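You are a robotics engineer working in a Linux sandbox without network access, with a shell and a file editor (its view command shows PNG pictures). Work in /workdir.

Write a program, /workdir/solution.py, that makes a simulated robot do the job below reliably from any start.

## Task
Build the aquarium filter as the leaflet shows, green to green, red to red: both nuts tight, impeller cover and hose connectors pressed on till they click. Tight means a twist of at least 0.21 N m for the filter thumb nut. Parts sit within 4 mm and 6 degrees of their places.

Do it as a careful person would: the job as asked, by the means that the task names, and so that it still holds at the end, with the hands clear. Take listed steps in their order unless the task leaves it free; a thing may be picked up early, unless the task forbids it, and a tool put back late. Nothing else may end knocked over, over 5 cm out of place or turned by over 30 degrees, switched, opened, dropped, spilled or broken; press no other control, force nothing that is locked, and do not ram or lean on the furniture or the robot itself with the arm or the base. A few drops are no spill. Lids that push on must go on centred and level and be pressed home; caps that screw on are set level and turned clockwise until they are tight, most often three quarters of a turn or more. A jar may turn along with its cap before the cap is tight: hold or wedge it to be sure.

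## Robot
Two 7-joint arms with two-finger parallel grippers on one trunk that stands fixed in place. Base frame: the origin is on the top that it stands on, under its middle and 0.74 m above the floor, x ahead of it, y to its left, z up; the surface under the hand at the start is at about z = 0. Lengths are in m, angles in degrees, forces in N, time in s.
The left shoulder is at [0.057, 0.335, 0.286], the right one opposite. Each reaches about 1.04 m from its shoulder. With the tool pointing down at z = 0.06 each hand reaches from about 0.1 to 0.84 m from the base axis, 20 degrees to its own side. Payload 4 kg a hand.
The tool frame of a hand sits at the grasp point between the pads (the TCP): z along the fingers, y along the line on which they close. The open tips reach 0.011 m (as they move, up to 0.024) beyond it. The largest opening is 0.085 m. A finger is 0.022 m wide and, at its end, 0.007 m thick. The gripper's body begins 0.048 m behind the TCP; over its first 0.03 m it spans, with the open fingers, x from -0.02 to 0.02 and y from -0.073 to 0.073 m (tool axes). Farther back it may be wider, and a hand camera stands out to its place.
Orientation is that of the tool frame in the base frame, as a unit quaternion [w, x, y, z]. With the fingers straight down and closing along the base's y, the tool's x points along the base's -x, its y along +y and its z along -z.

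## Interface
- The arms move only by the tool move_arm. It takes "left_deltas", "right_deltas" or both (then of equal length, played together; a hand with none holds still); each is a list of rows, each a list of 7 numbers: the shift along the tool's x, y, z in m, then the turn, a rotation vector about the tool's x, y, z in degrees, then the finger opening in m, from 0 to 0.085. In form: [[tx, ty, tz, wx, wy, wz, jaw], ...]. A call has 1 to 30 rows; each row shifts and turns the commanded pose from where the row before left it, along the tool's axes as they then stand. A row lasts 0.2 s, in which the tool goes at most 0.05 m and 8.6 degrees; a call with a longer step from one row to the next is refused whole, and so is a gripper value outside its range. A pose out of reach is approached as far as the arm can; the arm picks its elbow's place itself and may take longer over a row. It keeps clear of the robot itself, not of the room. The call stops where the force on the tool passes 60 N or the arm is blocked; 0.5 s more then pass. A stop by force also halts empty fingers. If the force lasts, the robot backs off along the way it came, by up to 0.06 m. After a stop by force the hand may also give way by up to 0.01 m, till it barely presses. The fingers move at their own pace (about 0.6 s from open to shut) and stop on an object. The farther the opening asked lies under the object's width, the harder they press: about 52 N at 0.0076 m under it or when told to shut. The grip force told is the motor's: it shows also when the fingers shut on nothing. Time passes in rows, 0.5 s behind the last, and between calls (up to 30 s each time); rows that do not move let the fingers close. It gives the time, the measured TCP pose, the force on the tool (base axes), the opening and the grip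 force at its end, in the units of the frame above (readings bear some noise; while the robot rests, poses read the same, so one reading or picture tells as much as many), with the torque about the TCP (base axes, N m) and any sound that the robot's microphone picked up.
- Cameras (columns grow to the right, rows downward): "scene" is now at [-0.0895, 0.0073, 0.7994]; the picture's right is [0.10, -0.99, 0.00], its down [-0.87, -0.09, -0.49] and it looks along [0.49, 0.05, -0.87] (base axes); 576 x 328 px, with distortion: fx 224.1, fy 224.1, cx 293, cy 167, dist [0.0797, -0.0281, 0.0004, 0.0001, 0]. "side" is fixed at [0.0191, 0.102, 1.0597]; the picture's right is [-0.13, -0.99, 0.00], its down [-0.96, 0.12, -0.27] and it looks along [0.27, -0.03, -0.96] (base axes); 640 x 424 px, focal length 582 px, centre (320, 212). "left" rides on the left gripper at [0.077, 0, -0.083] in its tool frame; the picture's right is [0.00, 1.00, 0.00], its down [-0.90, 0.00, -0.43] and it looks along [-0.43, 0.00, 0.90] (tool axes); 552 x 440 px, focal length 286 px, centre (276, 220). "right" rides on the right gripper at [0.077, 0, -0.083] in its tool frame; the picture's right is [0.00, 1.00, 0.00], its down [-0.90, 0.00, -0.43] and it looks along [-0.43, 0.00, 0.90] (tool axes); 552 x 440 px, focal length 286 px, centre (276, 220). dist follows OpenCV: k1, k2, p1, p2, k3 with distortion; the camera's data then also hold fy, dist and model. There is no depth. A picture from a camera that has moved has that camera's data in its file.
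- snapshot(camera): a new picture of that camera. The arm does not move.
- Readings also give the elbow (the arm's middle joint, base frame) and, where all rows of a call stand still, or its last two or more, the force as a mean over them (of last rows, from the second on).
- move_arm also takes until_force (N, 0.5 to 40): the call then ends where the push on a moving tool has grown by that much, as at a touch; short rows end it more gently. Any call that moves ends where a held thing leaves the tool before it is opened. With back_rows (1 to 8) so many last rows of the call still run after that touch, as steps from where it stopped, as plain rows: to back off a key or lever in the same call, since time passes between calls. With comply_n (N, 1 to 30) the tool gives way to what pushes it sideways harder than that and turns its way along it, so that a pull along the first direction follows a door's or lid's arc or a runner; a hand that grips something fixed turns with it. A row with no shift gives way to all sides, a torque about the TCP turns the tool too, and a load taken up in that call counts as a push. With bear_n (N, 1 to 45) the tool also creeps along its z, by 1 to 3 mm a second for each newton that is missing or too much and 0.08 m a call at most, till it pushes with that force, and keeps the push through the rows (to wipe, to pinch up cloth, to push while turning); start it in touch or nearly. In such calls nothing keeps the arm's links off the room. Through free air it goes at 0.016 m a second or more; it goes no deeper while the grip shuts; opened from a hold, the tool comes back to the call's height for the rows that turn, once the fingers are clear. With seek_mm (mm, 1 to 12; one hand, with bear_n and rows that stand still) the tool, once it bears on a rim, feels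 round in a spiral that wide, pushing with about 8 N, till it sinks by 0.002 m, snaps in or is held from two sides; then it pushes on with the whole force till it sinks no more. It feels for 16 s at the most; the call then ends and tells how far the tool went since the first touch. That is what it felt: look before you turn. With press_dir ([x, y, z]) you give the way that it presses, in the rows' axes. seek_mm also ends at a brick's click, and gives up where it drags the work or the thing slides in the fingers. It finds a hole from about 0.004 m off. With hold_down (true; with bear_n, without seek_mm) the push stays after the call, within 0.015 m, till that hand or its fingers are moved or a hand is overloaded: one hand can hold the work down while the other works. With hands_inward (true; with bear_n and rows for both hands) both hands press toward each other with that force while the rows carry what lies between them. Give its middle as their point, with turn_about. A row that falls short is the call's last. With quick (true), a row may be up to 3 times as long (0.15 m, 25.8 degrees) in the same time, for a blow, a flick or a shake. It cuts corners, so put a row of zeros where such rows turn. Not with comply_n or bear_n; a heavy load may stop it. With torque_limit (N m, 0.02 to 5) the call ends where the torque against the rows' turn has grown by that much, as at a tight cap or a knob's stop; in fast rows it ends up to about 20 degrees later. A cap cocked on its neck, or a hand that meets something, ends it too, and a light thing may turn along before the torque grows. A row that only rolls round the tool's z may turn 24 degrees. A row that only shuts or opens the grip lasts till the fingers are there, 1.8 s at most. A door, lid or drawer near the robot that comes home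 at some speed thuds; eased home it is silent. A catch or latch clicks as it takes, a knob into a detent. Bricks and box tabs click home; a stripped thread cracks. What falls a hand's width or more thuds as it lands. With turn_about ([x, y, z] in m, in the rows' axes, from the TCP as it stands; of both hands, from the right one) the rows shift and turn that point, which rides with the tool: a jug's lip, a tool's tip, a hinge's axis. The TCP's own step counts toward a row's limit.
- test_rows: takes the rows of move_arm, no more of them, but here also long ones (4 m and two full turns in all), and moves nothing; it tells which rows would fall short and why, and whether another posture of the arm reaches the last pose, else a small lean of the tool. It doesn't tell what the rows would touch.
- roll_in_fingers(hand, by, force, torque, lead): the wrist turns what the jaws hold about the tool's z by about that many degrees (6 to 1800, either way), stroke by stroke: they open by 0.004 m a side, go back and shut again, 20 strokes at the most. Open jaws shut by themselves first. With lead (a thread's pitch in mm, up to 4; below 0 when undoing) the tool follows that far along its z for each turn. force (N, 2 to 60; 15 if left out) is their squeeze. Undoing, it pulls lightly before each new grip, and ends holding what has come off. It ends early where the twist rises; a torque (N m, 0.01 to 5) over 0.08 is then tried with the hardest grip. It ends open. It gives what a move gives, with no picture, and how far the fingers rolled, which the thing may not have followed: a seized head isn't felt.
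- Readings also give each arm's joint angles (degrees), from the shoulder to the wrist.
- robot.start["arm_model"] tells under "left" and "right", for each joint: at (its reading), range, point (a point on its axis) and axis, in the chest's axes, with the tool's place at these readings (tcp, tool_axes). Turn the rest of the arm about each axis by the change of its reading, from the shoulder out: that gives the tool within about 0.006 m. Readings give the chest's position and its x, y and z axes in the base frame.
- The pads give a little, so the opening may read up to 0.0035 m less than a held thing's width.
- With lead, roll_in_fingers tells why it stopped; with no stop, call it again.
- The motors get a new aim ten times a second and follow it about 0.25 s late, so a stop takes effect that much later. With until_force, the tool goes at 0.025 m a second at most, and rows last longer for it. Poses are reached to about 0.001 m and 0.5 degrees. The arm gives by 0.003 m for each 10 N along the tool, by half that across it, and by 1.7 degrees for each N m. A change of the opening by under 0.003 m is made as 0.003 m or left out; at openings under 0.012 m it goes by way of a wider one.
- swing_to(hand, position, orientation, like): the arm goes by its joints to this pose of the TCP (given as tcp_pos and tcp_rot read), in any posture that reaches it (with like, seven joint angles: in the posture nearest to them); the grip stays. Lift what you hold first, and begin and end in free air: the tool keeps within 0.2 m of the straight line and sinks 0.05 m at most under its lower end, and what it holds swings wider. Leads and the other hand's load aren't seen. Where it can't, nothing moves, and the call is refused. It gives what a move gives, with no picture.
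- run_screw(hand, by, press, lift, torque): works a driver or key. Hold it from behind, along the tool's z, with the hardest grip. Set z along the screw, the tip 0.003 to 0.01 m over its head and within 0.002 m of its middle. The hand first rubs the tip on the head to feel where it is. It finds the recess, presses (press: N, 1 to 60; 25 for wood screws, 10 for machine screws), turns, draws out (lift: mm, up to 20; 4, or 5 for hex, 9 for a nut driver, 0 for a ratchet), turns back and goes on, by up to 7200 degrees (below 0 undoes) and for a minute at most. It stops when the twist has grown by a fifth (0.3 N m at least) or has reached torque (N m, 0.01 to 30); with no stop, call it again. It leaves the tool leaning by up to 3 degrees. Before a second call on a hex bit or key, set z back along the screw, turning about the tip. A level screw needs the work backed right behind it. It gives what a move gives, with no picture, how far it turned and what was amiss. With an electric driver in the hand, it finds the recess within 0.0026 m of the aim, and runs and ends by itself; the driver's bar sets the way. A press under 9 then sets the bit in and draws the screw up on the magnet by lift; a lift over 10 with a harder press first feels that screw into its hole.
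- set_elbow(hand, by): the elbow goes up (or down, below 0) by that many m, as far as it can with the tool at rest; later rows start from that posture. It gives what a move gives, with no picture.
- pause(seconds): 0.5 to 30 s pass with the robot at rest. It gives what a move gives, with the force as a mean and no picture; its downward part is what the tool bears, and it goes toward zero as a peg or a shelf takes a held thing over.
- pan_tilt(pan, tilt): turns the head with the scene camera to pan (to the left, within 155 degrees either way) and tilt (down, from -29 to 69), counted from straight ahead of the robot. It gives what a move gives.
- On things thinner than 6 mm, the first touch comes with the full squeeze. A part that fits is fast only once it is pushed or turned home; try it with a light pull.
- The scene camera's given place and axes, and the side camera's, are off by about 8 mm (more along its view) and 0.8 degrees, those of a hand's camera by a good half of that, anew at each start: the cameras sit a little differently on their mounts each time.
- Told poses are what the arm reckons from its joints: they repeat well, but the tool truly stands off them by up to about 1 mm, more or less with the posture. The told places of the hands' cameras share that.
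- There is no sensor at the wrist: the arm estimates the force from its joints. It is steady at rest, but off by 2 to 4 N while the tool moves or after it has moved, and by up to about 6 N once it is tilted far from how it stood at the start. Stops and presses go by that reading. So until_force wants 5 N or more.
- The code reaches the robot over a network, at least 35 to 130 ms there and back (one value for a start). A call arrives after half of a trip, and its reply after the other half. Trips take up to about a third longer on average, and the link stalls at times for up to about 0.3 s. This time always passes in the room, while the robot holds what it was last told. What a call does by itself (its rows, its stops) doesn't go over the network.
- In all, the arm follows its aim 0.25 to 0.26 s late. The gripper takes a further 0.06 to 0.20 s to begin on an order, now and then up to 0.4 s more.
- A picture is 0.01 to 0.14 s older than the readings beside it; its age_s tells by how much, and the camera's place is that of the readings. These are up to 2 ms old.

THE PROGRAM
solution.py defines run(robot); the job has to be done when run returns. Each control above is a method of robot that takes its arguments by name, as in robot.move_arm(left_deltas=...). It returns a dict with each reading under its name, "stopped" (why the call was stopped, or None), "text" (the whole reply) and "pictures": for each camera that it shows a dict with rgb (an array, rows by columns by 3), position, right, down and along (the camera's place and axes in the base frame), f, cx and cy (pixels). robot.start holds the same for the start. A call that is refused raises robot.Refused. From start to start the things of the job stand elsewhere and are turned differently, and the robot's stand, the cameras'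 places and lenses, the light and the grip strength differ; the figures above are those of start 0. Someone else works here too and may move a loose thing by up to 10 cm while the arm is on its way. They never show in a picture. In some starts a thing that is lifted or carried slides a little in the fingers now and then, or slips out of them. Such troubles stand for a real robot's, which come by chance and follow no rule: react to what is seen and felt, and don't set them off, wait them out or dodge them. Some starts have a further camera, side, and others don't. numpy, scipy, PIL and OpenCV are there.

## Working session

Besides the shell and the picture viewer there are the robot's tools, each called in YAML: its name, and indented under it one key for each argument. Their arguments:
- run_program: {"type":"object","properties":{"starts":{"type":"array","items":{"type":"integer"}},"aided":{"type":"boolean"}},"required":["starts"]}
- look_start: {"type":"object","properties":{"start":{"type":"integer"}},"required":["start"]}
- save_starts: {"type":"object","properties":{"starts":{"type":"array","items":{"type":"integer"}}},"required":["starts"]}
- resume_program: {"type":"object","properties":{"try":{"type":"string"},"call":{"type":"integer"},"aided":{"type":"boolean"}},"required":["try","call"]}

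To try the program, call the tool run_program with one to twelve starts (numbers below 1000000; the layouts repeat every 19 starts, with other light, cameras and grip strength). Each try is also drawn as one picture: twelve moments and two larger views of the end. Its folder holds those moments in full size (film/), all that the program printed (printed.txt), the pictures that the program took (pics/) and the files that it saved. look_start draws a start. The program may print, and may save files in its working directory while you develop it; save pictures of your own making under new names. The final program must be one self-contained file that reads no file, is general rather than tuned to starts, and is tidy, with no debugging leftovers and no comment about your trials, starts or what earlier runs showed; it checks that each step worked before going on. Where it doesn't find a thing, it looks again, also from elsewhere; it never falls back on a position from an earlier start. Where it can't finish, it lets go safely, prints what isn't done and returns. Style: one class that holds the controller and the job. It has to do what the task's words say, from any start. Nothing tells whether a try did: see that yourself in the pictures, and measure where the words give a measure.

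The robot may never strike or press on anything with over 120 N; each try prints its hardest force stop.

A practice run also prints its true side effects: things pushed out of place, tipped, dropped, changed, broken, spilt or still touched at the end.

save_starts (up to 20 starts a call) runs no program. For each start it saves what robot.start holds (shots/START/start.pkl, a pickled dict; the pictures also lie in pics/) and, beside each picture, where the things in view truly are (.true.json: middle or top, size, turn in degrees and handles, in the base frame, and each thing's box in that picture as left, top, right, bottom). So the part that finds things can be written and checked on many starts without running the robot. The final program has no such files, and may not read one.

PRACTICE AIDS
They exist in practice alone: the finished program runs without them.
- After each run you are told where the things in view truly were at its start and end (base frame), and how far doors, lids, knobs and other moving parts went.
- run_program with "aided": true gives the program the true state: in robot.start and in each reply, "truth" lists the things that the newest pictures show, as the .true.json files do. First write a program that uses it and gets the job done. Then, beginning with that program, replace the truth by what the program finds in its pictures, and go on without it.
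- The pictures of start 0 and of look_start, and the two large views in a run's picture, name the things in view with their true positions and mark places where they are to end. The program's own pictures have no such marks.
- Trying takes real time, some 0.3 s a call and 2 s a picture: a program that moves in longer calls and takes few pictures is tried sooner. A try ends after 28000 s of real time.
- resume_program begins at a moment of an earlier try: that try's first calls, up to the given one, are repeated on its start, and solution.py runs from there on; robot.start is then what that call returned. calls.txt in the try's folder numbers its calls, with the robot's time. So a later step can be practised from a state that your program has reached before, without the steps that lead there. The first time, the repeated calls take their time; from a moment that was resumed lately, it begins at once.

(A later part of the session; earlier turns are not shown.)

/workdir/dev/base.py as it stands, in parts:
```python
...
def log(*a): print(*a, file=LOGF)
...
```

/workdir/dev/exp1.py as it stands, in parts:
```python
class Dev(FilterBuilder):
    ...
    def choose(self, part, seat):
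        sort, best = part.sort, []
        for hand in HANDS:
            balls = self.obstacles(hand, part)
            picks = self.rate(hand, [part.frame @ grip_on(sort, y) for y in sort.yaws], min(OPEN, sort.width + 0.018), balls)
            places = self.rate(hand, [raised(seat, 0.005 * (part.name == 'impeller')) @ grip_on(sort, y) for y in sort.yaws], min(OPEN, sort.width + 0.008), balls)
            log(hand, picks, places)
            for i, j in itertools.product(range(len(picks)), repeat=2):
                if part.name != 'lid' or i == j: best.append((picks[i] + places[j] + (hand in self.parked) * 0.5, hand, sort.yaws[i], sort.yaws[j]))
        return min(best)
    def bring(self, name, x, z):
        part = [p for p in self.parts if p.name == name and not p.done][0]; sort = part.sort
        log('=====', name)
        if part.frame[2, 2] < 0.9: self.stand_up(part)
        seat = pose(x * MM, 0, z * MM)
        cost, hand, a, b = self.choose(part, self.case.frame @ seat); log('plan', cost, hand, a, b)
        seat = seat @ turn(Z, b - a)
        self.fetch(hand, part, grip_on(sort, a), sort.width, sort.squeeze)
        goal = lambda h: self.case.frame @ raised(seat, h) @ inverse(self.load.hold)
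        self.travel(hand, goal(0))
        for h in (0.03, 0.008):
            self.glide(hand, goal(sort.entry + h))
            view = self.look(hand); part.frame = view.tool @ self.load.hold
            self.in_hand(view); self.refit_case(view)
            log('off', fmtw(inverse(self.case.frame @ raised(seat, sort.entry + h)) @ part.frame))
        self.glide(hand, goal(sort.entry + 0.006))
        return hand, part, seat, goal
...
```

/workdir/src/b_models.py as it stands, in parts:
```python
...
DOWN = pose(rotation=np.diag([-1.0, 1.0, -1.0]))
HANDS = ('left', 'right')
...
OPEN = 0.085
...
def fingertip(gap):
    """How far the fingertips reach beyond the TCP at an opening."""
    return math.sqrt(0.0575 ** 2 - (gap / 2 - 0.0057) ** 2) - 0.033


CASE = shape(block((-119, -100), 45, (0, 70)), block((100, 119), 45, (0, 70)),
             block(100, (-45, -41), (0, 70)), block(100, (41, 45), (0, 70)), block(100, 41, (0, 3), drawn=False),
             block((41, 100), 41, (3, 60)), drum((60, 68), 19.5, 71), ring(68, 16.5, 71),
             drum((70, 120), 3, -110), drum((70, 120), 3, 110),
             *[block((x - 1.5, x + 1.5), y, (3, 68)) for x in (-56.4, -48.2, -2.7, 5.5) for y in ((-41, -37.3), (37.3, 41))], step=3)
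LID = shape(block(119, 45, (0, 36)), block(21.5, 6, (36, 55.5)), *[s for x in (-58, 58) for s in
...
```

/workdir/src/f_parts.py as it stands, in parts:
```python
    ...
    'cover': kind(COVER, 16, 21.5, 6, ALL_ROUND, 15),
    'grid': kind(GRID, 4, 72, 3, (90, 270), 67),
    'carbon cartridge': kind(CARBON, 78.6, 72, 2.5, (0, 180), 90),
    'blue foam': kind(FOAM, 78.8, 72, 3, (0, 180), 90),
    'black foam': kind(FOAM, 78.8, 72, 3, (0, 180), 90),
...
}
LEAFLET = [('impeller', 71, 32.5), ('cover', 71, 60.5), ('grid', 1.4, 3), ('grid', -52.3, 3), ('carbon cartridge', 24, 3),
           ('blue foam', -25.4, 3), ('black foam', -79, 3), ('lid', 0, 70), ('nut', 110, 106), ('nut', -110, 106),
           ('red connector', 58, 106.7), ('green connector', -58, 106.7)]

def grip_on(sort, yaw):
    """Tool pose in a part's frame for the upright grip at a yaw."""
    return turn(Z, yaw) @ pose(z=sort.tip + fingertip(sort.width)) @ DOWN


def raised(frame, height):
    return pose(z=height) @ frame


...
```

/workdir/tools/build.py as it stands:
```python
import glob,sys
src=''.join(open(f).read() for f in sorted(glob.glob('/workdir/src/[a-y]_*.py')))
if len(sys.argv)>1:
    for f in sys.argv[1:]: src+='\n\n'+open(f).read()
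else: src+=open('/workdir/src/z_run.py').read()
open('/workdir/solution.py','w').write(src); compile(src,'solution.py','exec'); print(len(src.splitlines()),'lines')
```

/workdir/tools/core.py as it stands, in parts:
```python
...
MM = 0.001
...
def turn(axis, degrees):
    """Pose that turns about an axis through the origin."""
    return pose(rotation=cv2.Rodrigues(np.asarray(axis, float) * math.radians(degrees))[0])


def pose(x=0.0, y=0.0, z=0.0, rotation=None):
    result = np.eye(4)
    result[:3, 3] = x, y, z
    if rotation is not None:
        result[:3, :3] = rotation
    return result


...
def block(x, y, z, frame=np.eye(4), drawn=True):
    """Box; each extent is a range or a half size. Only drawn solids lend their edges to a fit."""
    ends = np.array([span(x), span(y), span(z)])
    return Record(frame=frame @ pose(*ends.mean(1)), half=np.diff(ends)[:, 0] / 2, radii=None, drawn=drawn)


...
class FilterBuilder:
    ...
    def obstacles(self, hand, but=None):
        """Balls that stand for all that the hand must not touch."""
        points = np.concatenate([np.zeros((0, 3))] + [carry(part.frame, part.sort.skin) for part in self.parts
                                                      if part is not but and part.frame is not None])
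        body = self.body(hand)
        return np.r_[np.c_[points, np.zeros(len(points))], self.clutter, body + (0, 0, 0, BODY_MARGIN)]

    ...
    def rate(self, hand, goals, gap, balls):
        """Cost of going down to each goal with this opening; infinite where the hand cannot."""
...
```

View /workdir/view/a.png

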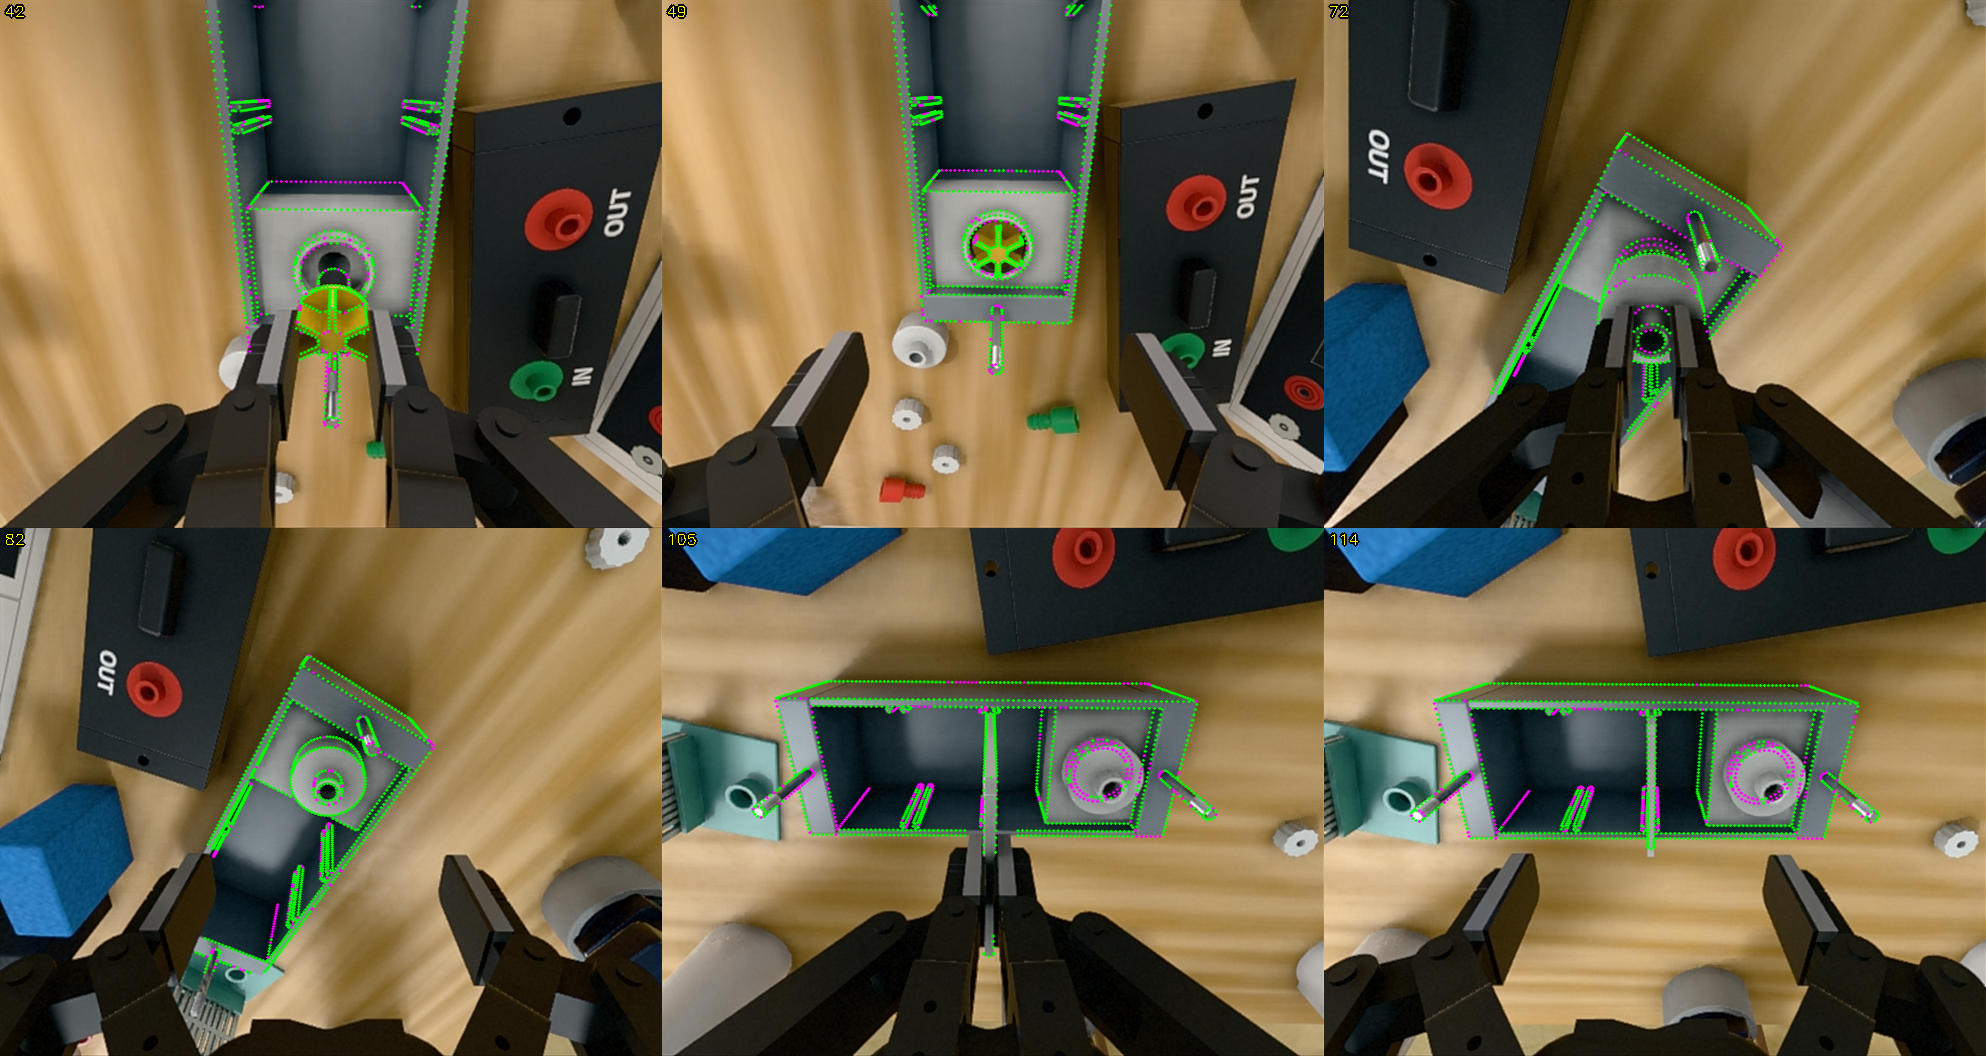

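```bash
cd /workdir && python - <<'E'
s=open('src/b_models.py').read()
s=s.replace("block(100, 41, (0, 3), drawn=False)","block(100, 41, (0, 6), drawn=False)").replace("41, (3, 60))","41, (6, 60))").replace("y, (3, 68))","y, (6, 68))")
open('src/b_models.py','w').write(s)
s=open('src/f_parts.py').read()
s=s.replace("('grid', 1.4, 3), ('grid', -52.3, 3), ('carbon cartridge', 24, 3)","('grid', 1.4, 6), ('grid', -52.3, 6), ('carbon cartridge', 24, 6)").replace("-25.4, 3), ('black foam', -79, 3)","-25.4, 6), ('black foam', -79, 6)")
s=s.replace("GRID, 4, 72, 3, (90, 270), 67","GRID, 4, 70, 3, (90, 270), 64").replace("72, 2.5, (0, 180), 90","70, 2.5, (0, 180), 90").replace("72, 3, (0, 180), 90","70, 3, (0, 180), 90")
s=s.replace('''def grip_on(sort, yaw):
    """Tool pose in a part's frame for the upright grip at a yaw."""
    return turn(Z, yaw) @ pose(z=sort.tip + fingertip(sort.width)) @ DOWN
''','''def grip_on(sort, yaw, lean=0):
    """Tool pose in a part's frame for the grip from above at a yaw, leaning about the line on which it closes."""
    corner = 8 * MM * math.cos(math.radians(lean)) + 11 * MM * abs(math.sin(math.radians(lean)))
    return turn(Z, yaw) @ pose(z=sort.tip + corner) @ turn(Y, lean) @ pose(z=fingertip(sort.width) - 8 * MM) @ DOWN
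''')
open('src/f_parts.py','w').write(s)
s=open('dev/exp1.py').read()
a=s.index("        for hand in HANDS:\n            balls = self.obstacles(hand, part)\n            picks"); b=s.index("    def bring")
s=s[:a]+'''        for hand, lean in itertools.product(HANDS, (0, 15, -15) if len(sort.yaws) == 2 else (0,)):
            balls = self.obstacles(hand, part)
            picks = self.rate(hand, [part.frame @ grip_on(sort, y, lean) for y in sort.yaws], min(OPEN, sort.width + 0.018), balls)
            places = self.rate(hand, [raised(seat, 0.005 * (part.name == 'impeller')) @ grip_on(sort, y, lean) for y in sort.yaws], min(OPEN, sort.width + 0.008), balls)
            log(hand, lean, picks, places)
            for i, j in itertools.product(range(len(picks)), repeat=2):
                if part.name != 'lid' or i == j: best.append((picks[i] + places[j] + (hand in self.parked) * 0.5 + abs(lean) / 10, hand, sort.yaws[i], sort.yaws[j], lean))
        return min(best)
'''+s[b:]
s=s.replace("cost, hand, a, b = self.choose(part, self.case.frame @ seat); log('plan', cost, hand, a, b)","cost, hand, a, b, lean = self.choose(part, self.case.frame @ seat); log('plan', cost, hand, a, b, lean)").replace("grip_on(sort, a), sort.width","grip_on(sort, a, lean), sort.width")
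open('dev/exp1.py','w').write(s)
E
python tools/build.py dev/base.py dev/exp1.py
```

```text
873 lines
```

run_program:
  starts: [0]
  aided: true

```text
start 0: the program ran to its end; ended at 643 s after 347 calls; force stops 0; side effects: none; picture: runs/009_start0/film.png
truly, at the start (base frame, m): filter case middle [0.309, 0.071, 0.06], turned -89.0 degrees; filter impeller middle [0.166, 0.185, 0.022], turned 176.0 degrees; filter grid middle [0.282, 0.359, 0.05], turned -102.0 degrees; filter grid middle [0.273, 0.315, 0.05], turned -102.0 degrees; black filter foam middle [0.45, 0.264, 0.045], turned -62.0 degrees; blue filter foam middle [0.441, 0.169, 0.045], turned -152.0 degrees; carbon cartridge middle [0.456, 0.374, 0.045], turned 159.0 degrees; filter lid middle [0.44, -0.038, 0.028], turned 100.0 degrees; impeller cover middle [0.247, -0.112, 0.017], turned -145.0 degrees; filter thumb nut middle [0.228, -0.203, 0.009], turned 85.0 degrees; filter thumb nut middle [0.262, -0.269, 0.009], turned -164.0 degrees; green hose connector middle [0.367, -0.205, 0.011], turned -158.0 degrees; red hose connector middle [0.211, -0.325, 0.011], turned -21.0 degrees; aquarium filter leaflet middle [0.623, 0.019, 0.133], turned -91.0 degrees; drip stand middle [0.272, 0.311, 0.013], turned -102.0 degrees; fountain crown middle [0.385, 0.468, 0.01], turned -90.0 degrees
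truly, at the end (base frame, m): filter case middle [0.308, 0.071, 0.06], turned -89.0 degrees; filter impeller middle [0.31, 0.0, 0.054], turned -149.0 degrees; filter grid middle [0.306, 0.073, 0.093], turned -88.0 degrees; filter grid middle [0.308, 0.122, 0.051], turned -89.0 degrees; black filter foam middle [0.417, 0.288, 0.02], turned -76.0 degrees; blue filter foam middle [0.296, 0.129, 0.115], turned -89.0 degrees; carbon cartridge middle [0.307, 0.047, 0.051], turned 91.0 degrees; filter lid middle [0.436, 0.086, 0.028], turned -106.0 degrees; impeller cover middle [0.31, 0.0, 0.077], turned -122.0 degrees; filter thumb nut middle [0.31, -0.039, 0.118], turned -125.0 degrees; filter thumb nut middle [0.338, 0.272, 0.009], turned -116.0 degrees; green hose connector middle [0.368, -0.207, 0.011], turned -120.0 degrees; red hose connector middle [0.201, -0.323, 0.024], turned 59.0 degrees; fountain tower middle [0.42, 0.67, 0.077], turned -90.0 degrees; fountain motor base middle [0.32, 0.82, 0.051], turned -90.0 degrees; large fountain tier middle [0.29, 0.65, 0.017], turned -90.0 degrees
                            ~~~~~~~^^^^^^^^^^^^
  File "solution.py", line 806, in bring
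    self.fetch(hand, part, grip_on(sort, a, lean), sort.width, sort.squeeze)
    ~~~~~~~~~~^^^^^^^^^^^^^^^^^^^^^^^^^^^^^^^^^^^^^^^^^^^^^^^^^^^^^^^^^^^^^^
  File "solution.py", line 777, in fetch
    self.travel(hand, part.frame @ grip)
    ~~~~~~~~~~~^^^^^^^^^^^^^^^^^^^^^^^^^
  File "solution.py", line 649, in travel
    self.cross(hand, goal)
    ~~~~~~~~~~^^^^^^^^^^^^
  File "solution.py", line 683, in cross
    raise RuntimeError(f'the {hand} hand finds no way')
RuntimeError: the left hand finds no way
```

```bash
cd /workdir; cat > tools/lg.sh <<'E'
#!/bin/bash
# lg.sh run from to [width]
awk -v a=$2 -v b=$3 '{ if (match($0,/^   #[0-9]+/)) n=substr($0,5,RLENGTH-4)+0; if (n>=a && n<=b) print }' /workdir/runs/$1/log.txt | grep -v " snap [lr]\| pause \|track" | sed "s/'rows': //; s/'sum': //; s/'jaw': //; s/move_arm //; s/'position': //; s/ M \[[^]]*\]//; s/, 0.0, 0.0, 0.0\]/]/; s/stopped in row/row/; s/the force on the tool changed by as much as was asked/force/; s/   */ /g" | cut -c1-${4:-200}
E
chmod +x tools/lg.sh; grep -n "=====\|STOP\|heard\|placed\|   at\|in hand" runs/009_start0/log.txt | cut -c1-110 | sed -n '14,200p' | grep -v "in hand.*score 0.[789]" | cut -d: -f2- | cut -c1-90
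```

```text
   #76 t179 move_arm l {'bear_n': 20, 'rows': 5, 'sum': [0.0, 0.0, 0.0, 0.0, 0.0, 0.0], 'j
   at (-0.06 0.78 -0.56 | 0.02 -0.09 0.35)
placed 0.82 (-0.21 0.07 0.68 | 0.15 -0.12 0.00)
===== grid
   #106 t214 move_arm l {'until_force': 6, 'rows': 16, 'sum': [5.5, -0.0, 15.0, 0.0, 0.0, 
   at (0.44 0.43 60.35 | 0.14 -0.08 -0.20)
placed 0.50 (0.23 0.19 -2.21 | -0.04 -0.64 -0.52)
===== grid
   at (-0.78 0.17 53.07 | 0.13 0.25 -0.01)
   #136 t252 move_arm l {'until_force': 10, 'rows': 17, 'sum': [12.0, -0.0, 48.5, 0.0, 0.0
   at (-0.19 0.80 11.38 | 0.01 0.25 -0.01)
placed 0.90 (-0.29 0.08 0.66 | 0.03 0.50 -0.33)
===== carbon cartridge
in hand carbon cartridge score 0.69 n 135 change (0.10 -0.11 -0.03 | 0.10 0.05 -0.25)
   at (0.27 0.49 79.94 | 0.07 0.04 0.08)
   at (0.29 0.42 4.74 | -0.01 0.13 0.08)
   at (0.10 0.47 -1.57 | -0.09 0.05 0.08)
placed 0.85 (0.45 0.80 -0.68 | -0.50 -0.80 -0.13)
===== blue foam
   #183 t316 move_arm l {'rows': 1, 'sum': [0.0, 0.0, 0.0, 0.0, 0.0, 0.0], 'jaw': 75.8} ->
   #184 t317 move_arm l {'rows': 3, 'sum': [0.0, 0.0, -30.0, 0.0, 0.0, 0.0], 'jaw': 75.8} 
in hand blue foam score 0.68 n 139 change (-2.21 0.03 0.76 | -0.01 1.31 0.28)
in hand blue foam score 0.22 n 140 change (-0.86 0.04 -1.58 | -0.15 1.27 0.06)
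in hand blue foam score 0.11 n 140 change (3.37 -0.01 -0.57 | 0.26 -0.44 -0.32)
   at (1.15 0.31 79.71 | 0.10 -0.18 -0.02)
   #197 t341 move_arm l {'until_force': 10, 'rows': 26, 'sum': [2.9, -0.4, 75.9, 0.0, 0.0,
   at (0.31 0.11 12.42 | 0.09 -0.18 0.14)
placed 0.11 (0.04 -1.06 -0.36 | 1.69 0.02 -0.04)
===== black foam
in hand black foam score 0.69 n 139 change (-2.12 0.01 2.41 | -0.10 1.20 -0.13)
   #219 t365 move_arm l {'rows': 2, 'sum': [1.5, -0.5, 67.1, 0.0, 0.0, 0.0], 'jaw': 75.8} 
in hand black foam score 0.40 n 135 change (0.06 -0.03 -0.91 | 0.07 -7.08 -0.05)
in hand black foam score 0.12 n 132 change (1.21 0.12 2.37 | -0.11 -0.59 -0.13)
   at (-0.51 -0.09 80.37 | -0.16 0.13 0.00)
   #227 t376 move_arm l {'until_force': 10, 'rows': 26, 'sum': [-8.5, -0.1, 75.5, 0.0, 0.0
   at (-0.58 -1.74 41.97 | -0.48 -0.03 -0.18)
placed 0.20 (-0.60 0.41 1.41 | -0.67 -0.81 -0.05)
===== lid
in hand lid score 0.69 n 457 change (-0.16 0.09 -0.50 | 0.24 -0.52 0.25)
in hand lid score 0.67 n 456 change (0.24 0.24 -0.86 | 1.38 -0.97 -0.13)
in hand lid score 0.67 n 460 change (0.03 0.32 -0.37 | 0.90 -0.19 -0.05)
   #256 t416 move_arm l {'until_force': 6, 'rows': 16, 'sum': [-0.4, -0.2, 16.0, 0.0, 0.0,
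   at (0.90 3.12 72.03 | -0.18 3.05 0.71)
placed 0.29 (-2.63 0.81 0.84 | -0.65 -0.49 -0.04)
===== nut
in hand nut score 0.64 n 87 change (0.31 0.00 -0.38 | 0.04 -0.53 -0.00)
in hand nut score 0.59 n 87 change (-0.36 0.01 0.42 | -0.02 0.62 -0.00)
in hand nut score 0.60 n 84 change (-0.26 0.01 0.31 | -0.03 -0.01 0.00)
   #285 t452 move_arm l {'until_force': 6, 'rows': 22, 'sum': [0.1, 0.0, 22.0, 0.0, 0.0, 0
   at (0.17 0.31 7.45 | 0.15 0.07 0.14)
   at (0.27 0.00 4.45 | -0.17 1.19 89.97)
placed 0.70 (0.99 -0.31 5.64 | -0.04 0.23 -0.00)
===== nut
in hand nut score 0.61 n 108 change (0.76 0.00 -0.74 | 0.00 -0.22 0.00)
in hand nut score 0.57 n 104 change (-0.16 0.12 0.05 | -0.12 0.37 0.01)
in hand nut score 0.57 n 105 change (-0.06 -0.02 0.04 | -0.06 0.13 -0.00)
   #315 t559 move_arm l {'until_force': 6, 'rows': 22, 'sum': [0.2, 0.1, 22.0, 0.0, 0.0, 0
   at (-0.46 0.54 15.79 | 0.08 0.09 0.16)
   #316 t583 roll_in_fingers l {'by': 1800, 'force': 15, 'torque': 0.3, 'lead': 2} -> [306
   at (-0.67 0.13 12.79 | -0.21 -0.32 -100.32)
placed 0.22 (-2.21 -0.07 8.40 | 0.22 -0.45 -0.00)
===== red connector
in hand red connector score 0.67 n 104 change (-0.55 0.15 -0.72 | 0.12 0.05 -0.73)
   #343 t632 move_arm r {'until_force': 6, 'rows': 8, 'sum': [6.3, -0.1, 4.9, 0.0, 0.0, 0.
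```

```bash
cd /workdir && ls && wc -l src/*.py dev/*.py tools/*
```

```text
dev
pics
runs
shots
solution.py
src
start0
tools
view
     196 src/a_geometry.py
      58 src/b_models.py
     119 src/c_fit.py
      67 src/e_arm.py
      64 src/f_parts.py
     184 src/g_builder.py
      34 dev/base.py
      37 dev/collect.py
     147 dev/exp1.py
      23 dev/exp2.py
      81 tools/ba.py
       6 tools/build.py
     140 tools/cal1.pkl
      39 tools/cal1.py
      54 tools/cal2.py
     687 tools/core.py
      12 tools/data.py
      65 tools/explore_base.py
      26 tools/fing.py
  420239 tools/geo0.pkl
      20 tools/geo0.py
      66 tools/geo1.py
       6 tools/geo2.py
       3 tools/lg.sh
      22 tools/lib.py
      18 tools/montage.py
      19 tools/rect.py
      20 tools/show.py
       9 tools/t0.py
      19 tools/t_ik.py
      16 tools/truth.py
  422496 total
```

```bash
cd /workdir && cat src/a_geometry.py src/b_models.py
```

```text
import itertools
import math
from types import SimpleNamespace as Record

import cv2
import numpy as np
from scipy.spatial.distance import cdist
from scipy.spatial.transform import Rotation

MM = 0.001
X, Y, Z = np.eye(3)


# ---------------------------------------------------------------- poses

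def turn(axis, degrees):
    """Pose that turns about an axis through the origin."""
    return pose(rotation=cv2.Rodrigues(np.asarray(axis, float) * math.radians(degrees))[0])


def pose(x=0.0, y=0.0, z=0.0, rotation=None):
    result = np.eye(4)
    result[:3, 3] = x, y, z
    if rotation is not None:
        result[:3, :3] = rotation
    return result


def inverse(frame):
    return pose(*(-frame[:3, 3] @ frame[:3, :3]), frame[:3, :3].T)


def carry(frame, points):
    return np.asarray(points) @ frame[:3, :3].T + frame[:3, 3]


def nudge(twist):
    """Pose for a small shift (m) and rotation vector (rad)."""
    return pose(*twist[:3], cv2.Rodrigues(np.array(twist[3:], float))[0])


def twist_of(frame):
    return np.r_[frame[:3, 3], Rotation.from_matrix(frame[:3, :3]).as_rotvec()]


def adjoint(frame):
    """Matrix that rewrites a twist given in the frame into the axes that the frame is given in."""
    result = np.kron(np.eye(2), frame[:3, :3])
    result[:3, 3:] = np.cross(frame[:3, 3], frame[:3, :3].T).T
    return result


def gap_between(first, second):
    """Distance (m) and angle (degrees) between two poses."""
    twist = twist_of(inverse(first) @ second)
    return np.linalg.norm(twist[:3]), math.degrees(np.linalg.norm(twist[3:]))


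def heading(vector):
    return math.degrees(math.atan2(vector[1], vector[0]))


def angle(first, second):
    return math.degrees(math.atan2(np.linalg.norm(np.cross(first, second)), np.dot(first, second)))


# ---------------------------------------------------------------- shapes (sizes in mm)

def span(size):
    return np.array((-size, size) if np.isscalar(size) else size, float) * MM


def block(x, y, z, frame=np.eye(4), drawn=True):
    """Box; each extent is a range or a half size. Only drawn solids lend their edges to a fit."""
    ends = np.array([span(x), span(y), span(z)])
    return Record(frame=frame @ pose(*ends.mean(1)), half=np.diff(ends)[:, 0] / 2, radii=None, drawn=drawn)


def drum(z, radius, x=0, y=0, drawn=True):
    """Upright cylinder, or cone if two radii are given."""
    radii, ends = np.broadcast_to(np.array(radius, float) * MM, 2), span(z)
    half = np.array([radii.mean(), radii.mean(), (ends[1] - ends[0]) / 2])
    return Record(frame=pose(x * MM, y * MM, ends.mean()), half=half, radii=radii, drawn=drawn)


def ring(z, radius, x=0, y=0):
    """Circle on a level face: the rim of a hole or of a painted disc."""
    return drum((z, z), radius, x, y)


def outline(solid, step):
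    """Points on a solid's edges, each with the normals of the two faces that meet there."""
    rows = []
    if solid.radii is None:
        for along, first, second in ((0, 1, 2), (1, 2, 0), (2, 0, 1)):
            count = max(1, round(2 * solid.half[along] / step))
            places = np.outer((np.arange(count) + 0.5) * 2 / count - 1, np.eye(3)[along])
            for a, b in itertools.product((-1, 1), repeat=2):
                one, other = a * np.eye(3)[first], b * np.eye(3)[second]
                rows += [((place + one + other) * solid.half, one, other) for place in places]
    else:
        for side, radius in list(zip((-1, 1), solid.radii))[0 if solid.half[2] else 1:]:
            for phi in np.linspace(0, 2 * np.pi, max(12, round(2 * np.pi * radius / step)), endpoint=False):
                out = np.array([math.cos(phi), math.sin(phi), 0])
                rows.append((out * radius + side * solid.half[2] * Z, out, side * Z))
    rows = np.array(rows) @ solid.frame[:3, :3].T
    rows[:, 0] += solid.frame[:3, 3]
    return rows


def shape(*solids, step=2.0):
    """Union of solids with the sampled edges that show on it."""
    bodies = [solid for solid in solids if solid.half[2] > 0]
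    made = Record(solids=solids, step=step * MM,
                  frames=np.array([inverse(solid.frame) for solid in bodies]),
                  halves=np.array([solid.half for solid in bodies]),
                  round=np.array([solid.radii is not None for solid in bodies]))
    edges = [np.zeros((0, 3, 3))]
    for solid in solids:
        if solid.drawn:
            rows = outline(solid, made.step)
            if solid.half[2]:
                filled = sum(distance(made, rows[:, 0] + 0.3 * MM * (a * rows[:, 1] + b * rows[:, 2])) < 0
                             for a, b in ((1, 1), (1, -1), (-1, 1)))
                rows = rows[filled % 2 == 0]
            edges.append(rows)
    made.edges = np.concatenate(edges)
    made.corners = np.concatenate([carry(solid.frame, solid.half * list(itertools.product((-1, 1), repeat=3)))
                                   for solid in bodies])
    return made


def lines(*ends, step=1.5):
    """Shape that consists of bare edges, each given by its two ends."""
    made, edges = shape(block(0.1, 0.1, 0.1), step=step), []
    for start, end in np.array(ends) * MM:
        length = np.linalg.norm(end - start)
        frame = Rotation.align_vectors([(end - start) / length], [Z])[0].as_matrix()
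        edges += [(point, frame[:, 0], frame[:, 1]) for point in np.linspace(start, end, round(length / made.step))]
    made.edges = np.array(edges)
    return made


def skin(form, step=6 * MM):
    """Points all over a shape's surface."""
    low, high = form.corners.min(0), form.corners.max(0)
    axes = [np.linspace(a, b, 2 + int((b - a) / step)) for a, b in zip(low, high)]
    points = np.stack(np.meshgrid(*axes), -1).reshape(-1, 3)
    return np.r_[points[np.abs(distance(form, points) + step / 2) < step * 0.51], form.edges[:, 0]]


def in_solids(form, points):
    """Points in the frame of each solid of a shape."""
    return points @ form.frames[:, :3, :3].transpose(0, 2, 1) + form.frames[:, None, :3, 3]


def distance(form, points):
    """Signed distance of points from a shape."""
    local = np.abs(in_solids(form, points))
    local[form.round, :, 0] = np.hypot(local[form.round, :, 0], local[form.round, :, 1])
    local[form.round, :, 1] = -1
    beyond = local - form.halves[:, None]
    return (np.linalg.norm(np.maximum(beyond, 0), axis=2) + np.minimum(beyond.max(2), 0)).min(0)


def hidden(form, points, eye, swell):
    """Which points the shape, swollen by so much, hides from the eye."""
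    start = in_solids(form, points)
    way = in_solids(form, eye[None]) - start + 1e-12
    half = np.maximum(form.halves + swell, 1e-6)[:, None]
    one, other = (-half - start) / way, (half - start) / way
    enter, leave = np.minimum(one, other), np.maximum(one, other)
    flat, drift = start[form.round, :, :2], way[form.round, :, :2]
    a, b = (drift ** 2).sum(2), (flat * drift).sum(2)
    root = np.sqrt(np.maximum(b ** 2 - a * ((flat ** 2).sum(2) - half[form.round, :, 0] ** 2), 0))
    enter[form.round, :, 0], leave[form.round, :, 0] = (-b - root) / a, (-b + root) / a
    return (np.maximum(enter.max(2), 0) < np.minimum(leave.min(2), 1)).any(0)


def edges_from(form, eye):
    """Edge points and their face normals that show from the eye, the sides of round solids included."""
    edges = [form.edges]
    for solid in form.solids:
        if solid.drawn and solid.radii is not None and solid.half[2] > form.step / 2:
            local = eye - solid.frame[:3, 3]
            spread = math.acos(min(1.0, solid.half[0] / (math.hypot(*local[:2]) + 1e-9)))
            count = max(1, round(2 * solid.half[2] / form.step))
            share = (np.arange(count)[:, None] + 0.5) / count
            for phi in math.atan2(local[1], local[0]) + np.array([-spread, spread]):
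                out = np.array([math.cos(phi), math.sin(phi), 0])
                low, high = (out * solid.radii[:, None] + np.outer((-1, 1), Z) * solid.half[2])
                points = solid.frame[:3, 3] + low + share * (high - low)
                normals = np.broadcast_to([out, np.cross(Z, out)], (count, 2, 3))
                edges.append(np.concatenate([points[:, None], normals], 1))
    edges = np.concatenate(edges)
    return edges[~hidden(form, edges[:, 0], eye, -0.25 * MM)]


EDGE_CONTRAST = 8.0
EDGE_NOISE = 1.0
ELBOW_SWINGS = np.tile(np.arange(-60, 61, 10), 2)
DOWN = pose(rotation=np.diag([-1.0, 1.0, -1.0]))
HANDS = ('left', 'right')
OTHER = {'left': 'right', 'right': 'left'}
PARKING = {'left': pose(0.25, 0.7, 0.42) @ turn(Z, -120) @ DOWN, 'right': pose(0.25, -0.7, 0.42) @ turn(Z, 120) @ DOWN}
OPEN = 0.085
MOUNT = pose(0.077, 0, -0.083) @ turn(Y, -25.48) @ turn(Z, 90)
MOUNT_DOUBT = np.diag([0.003, 0.003, 0.007, *np.radians([0.4] * 3)])
BODY_MARGIN = 0.01
TRAVEL_HEIGHT = 0.28


def fingertip(gap):
    """How far the fingertips reach beyond the TCP at an opening."""
    return math.sqrt(0.0575 ** 2 - (gap / 2 - 0.0057) ** 2) - 0.033


CASE = shape(block((-119, -100), 45, (0, 70)), block((100, 119), 45, (0, 70)),
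             block(100, (-45, -41), (0, 70)), block(100, (41, 45), (0, 70)), block(100, 41, (0, 6), drawn=False),
             block((41, 100), 41, (6, 60)), drum((60, 68), 19.5, 71), ring(68, 16.5, 71),
             drum((70, 120), 3, -110), drum((70, 120), 3, 110),
             *[block((x - 1.5, x + 1.5), y, (6, 68)) for x in (-56.4, -48.2, -2.7, 5.5) for y in ((-41, -37.3), (37.3, 41))], step=3)
LID = shape(block(119, 45, (0, 36)), block(21.5, 6, (36, 55.5)), *[s for x in (-58, 58) for s in
            (drum((36, 47.5), 7.1, x), ring(36.7, 17.4, x), ring(47.5, 4.4, x))], ring(36, 4.1, -110), ring(36, 4.1, 110), step=3)
FOAM = shape(block(19.4, 39.4, (0, 90)), step=3)
CARBON = shape(block(15.2, 39.3, (0, 90)), step=3)
GRID = shape(block(2, 40, (0, 90)), step=3)
STAND = shape(block(65, 48, (0, 5)), drum((5, 22), 10.4, 45), ring(22, 8, 45),
              *[block((x - 1.5, x + 1.5), 35, (5, 26)) for x in (-54.5, -45.5, -9.5, -0.5)], step=3)
COVER = shape(drum((0, 20.5), 22), drum((20.5, 33), 8), ring(33, 5.3))
NUT = shape(drum((0, 4), 8, drawn=False), drum((4, 17), 13.5), ring(17, 3.5), step=1.5)
IMPELLER = shape(drum((0, 28), 7), drum((28, 30), 14.5), drum((30, 43), 4.9),
                 *[block(14.3, 1, (30, 43), turn(Z, a)) for a in (0, 60, 120)], step=1.5)
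CONNECTOR = shape(drum((0, 22), 11.8), drum((22, 24.5), (11.8, 9)), ring(0, 7.7), drum((24.5, 30), 6.7),
                  *[drum((z, z + 6), (7.6, 6.3)) for z in (30, 36, 42)], step=1.5)


PADS = lines(*[((x0, side * y0, z0), (x1, side * y1, z1)) for side in (-1, 1) for x0, y0, z0, x1, y1, z1 in (
    (-11, 43.05, -25, -11, 43.05, 4), (-5, 43.05, 10.9, 5, 43.05, 10.9), (11, 44.3, -25, 11, 44.3, 5),
    (11, 49.55, -25, 11, 49.55, -5), (11, 45, -26.9, 11, 49, -26.9))])


def gripper(gap, whole=False):
    """The fingers and their linkage at an opening; whole, also the camera and the wrist."""
    tip, side = fingertip(gap) / MM, gap / 2 / MM
    boxes = [(11, (side, side + 7), (tip - 38, tip)), (8, (side + 7, side + 11), (tip - 40, tip - 9)),
             (19, (side + 2, side + 17), (tip - 60, tip - 39)), (14, (side, side + 30), (tip - 60, tip - 46)),
             (20, (min(side, 10), 73), (-100, tip - 58))]
    solids = [block(x, sorted(way * np.array(y)), z, drawn=False) for x, y, z in boxes for way in (-1, 1)]
    solids += [block(32, 42, (-140, -64), drawn=False)]
    if whole:
        solids += [block((30, 97), 18, (-108, -66), drawn=False), block((30, 84), 47, (-168, -125), drawn=False),
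                   drum((-350, -120), 49, drawn=False)]
    return shape(*solids)
```

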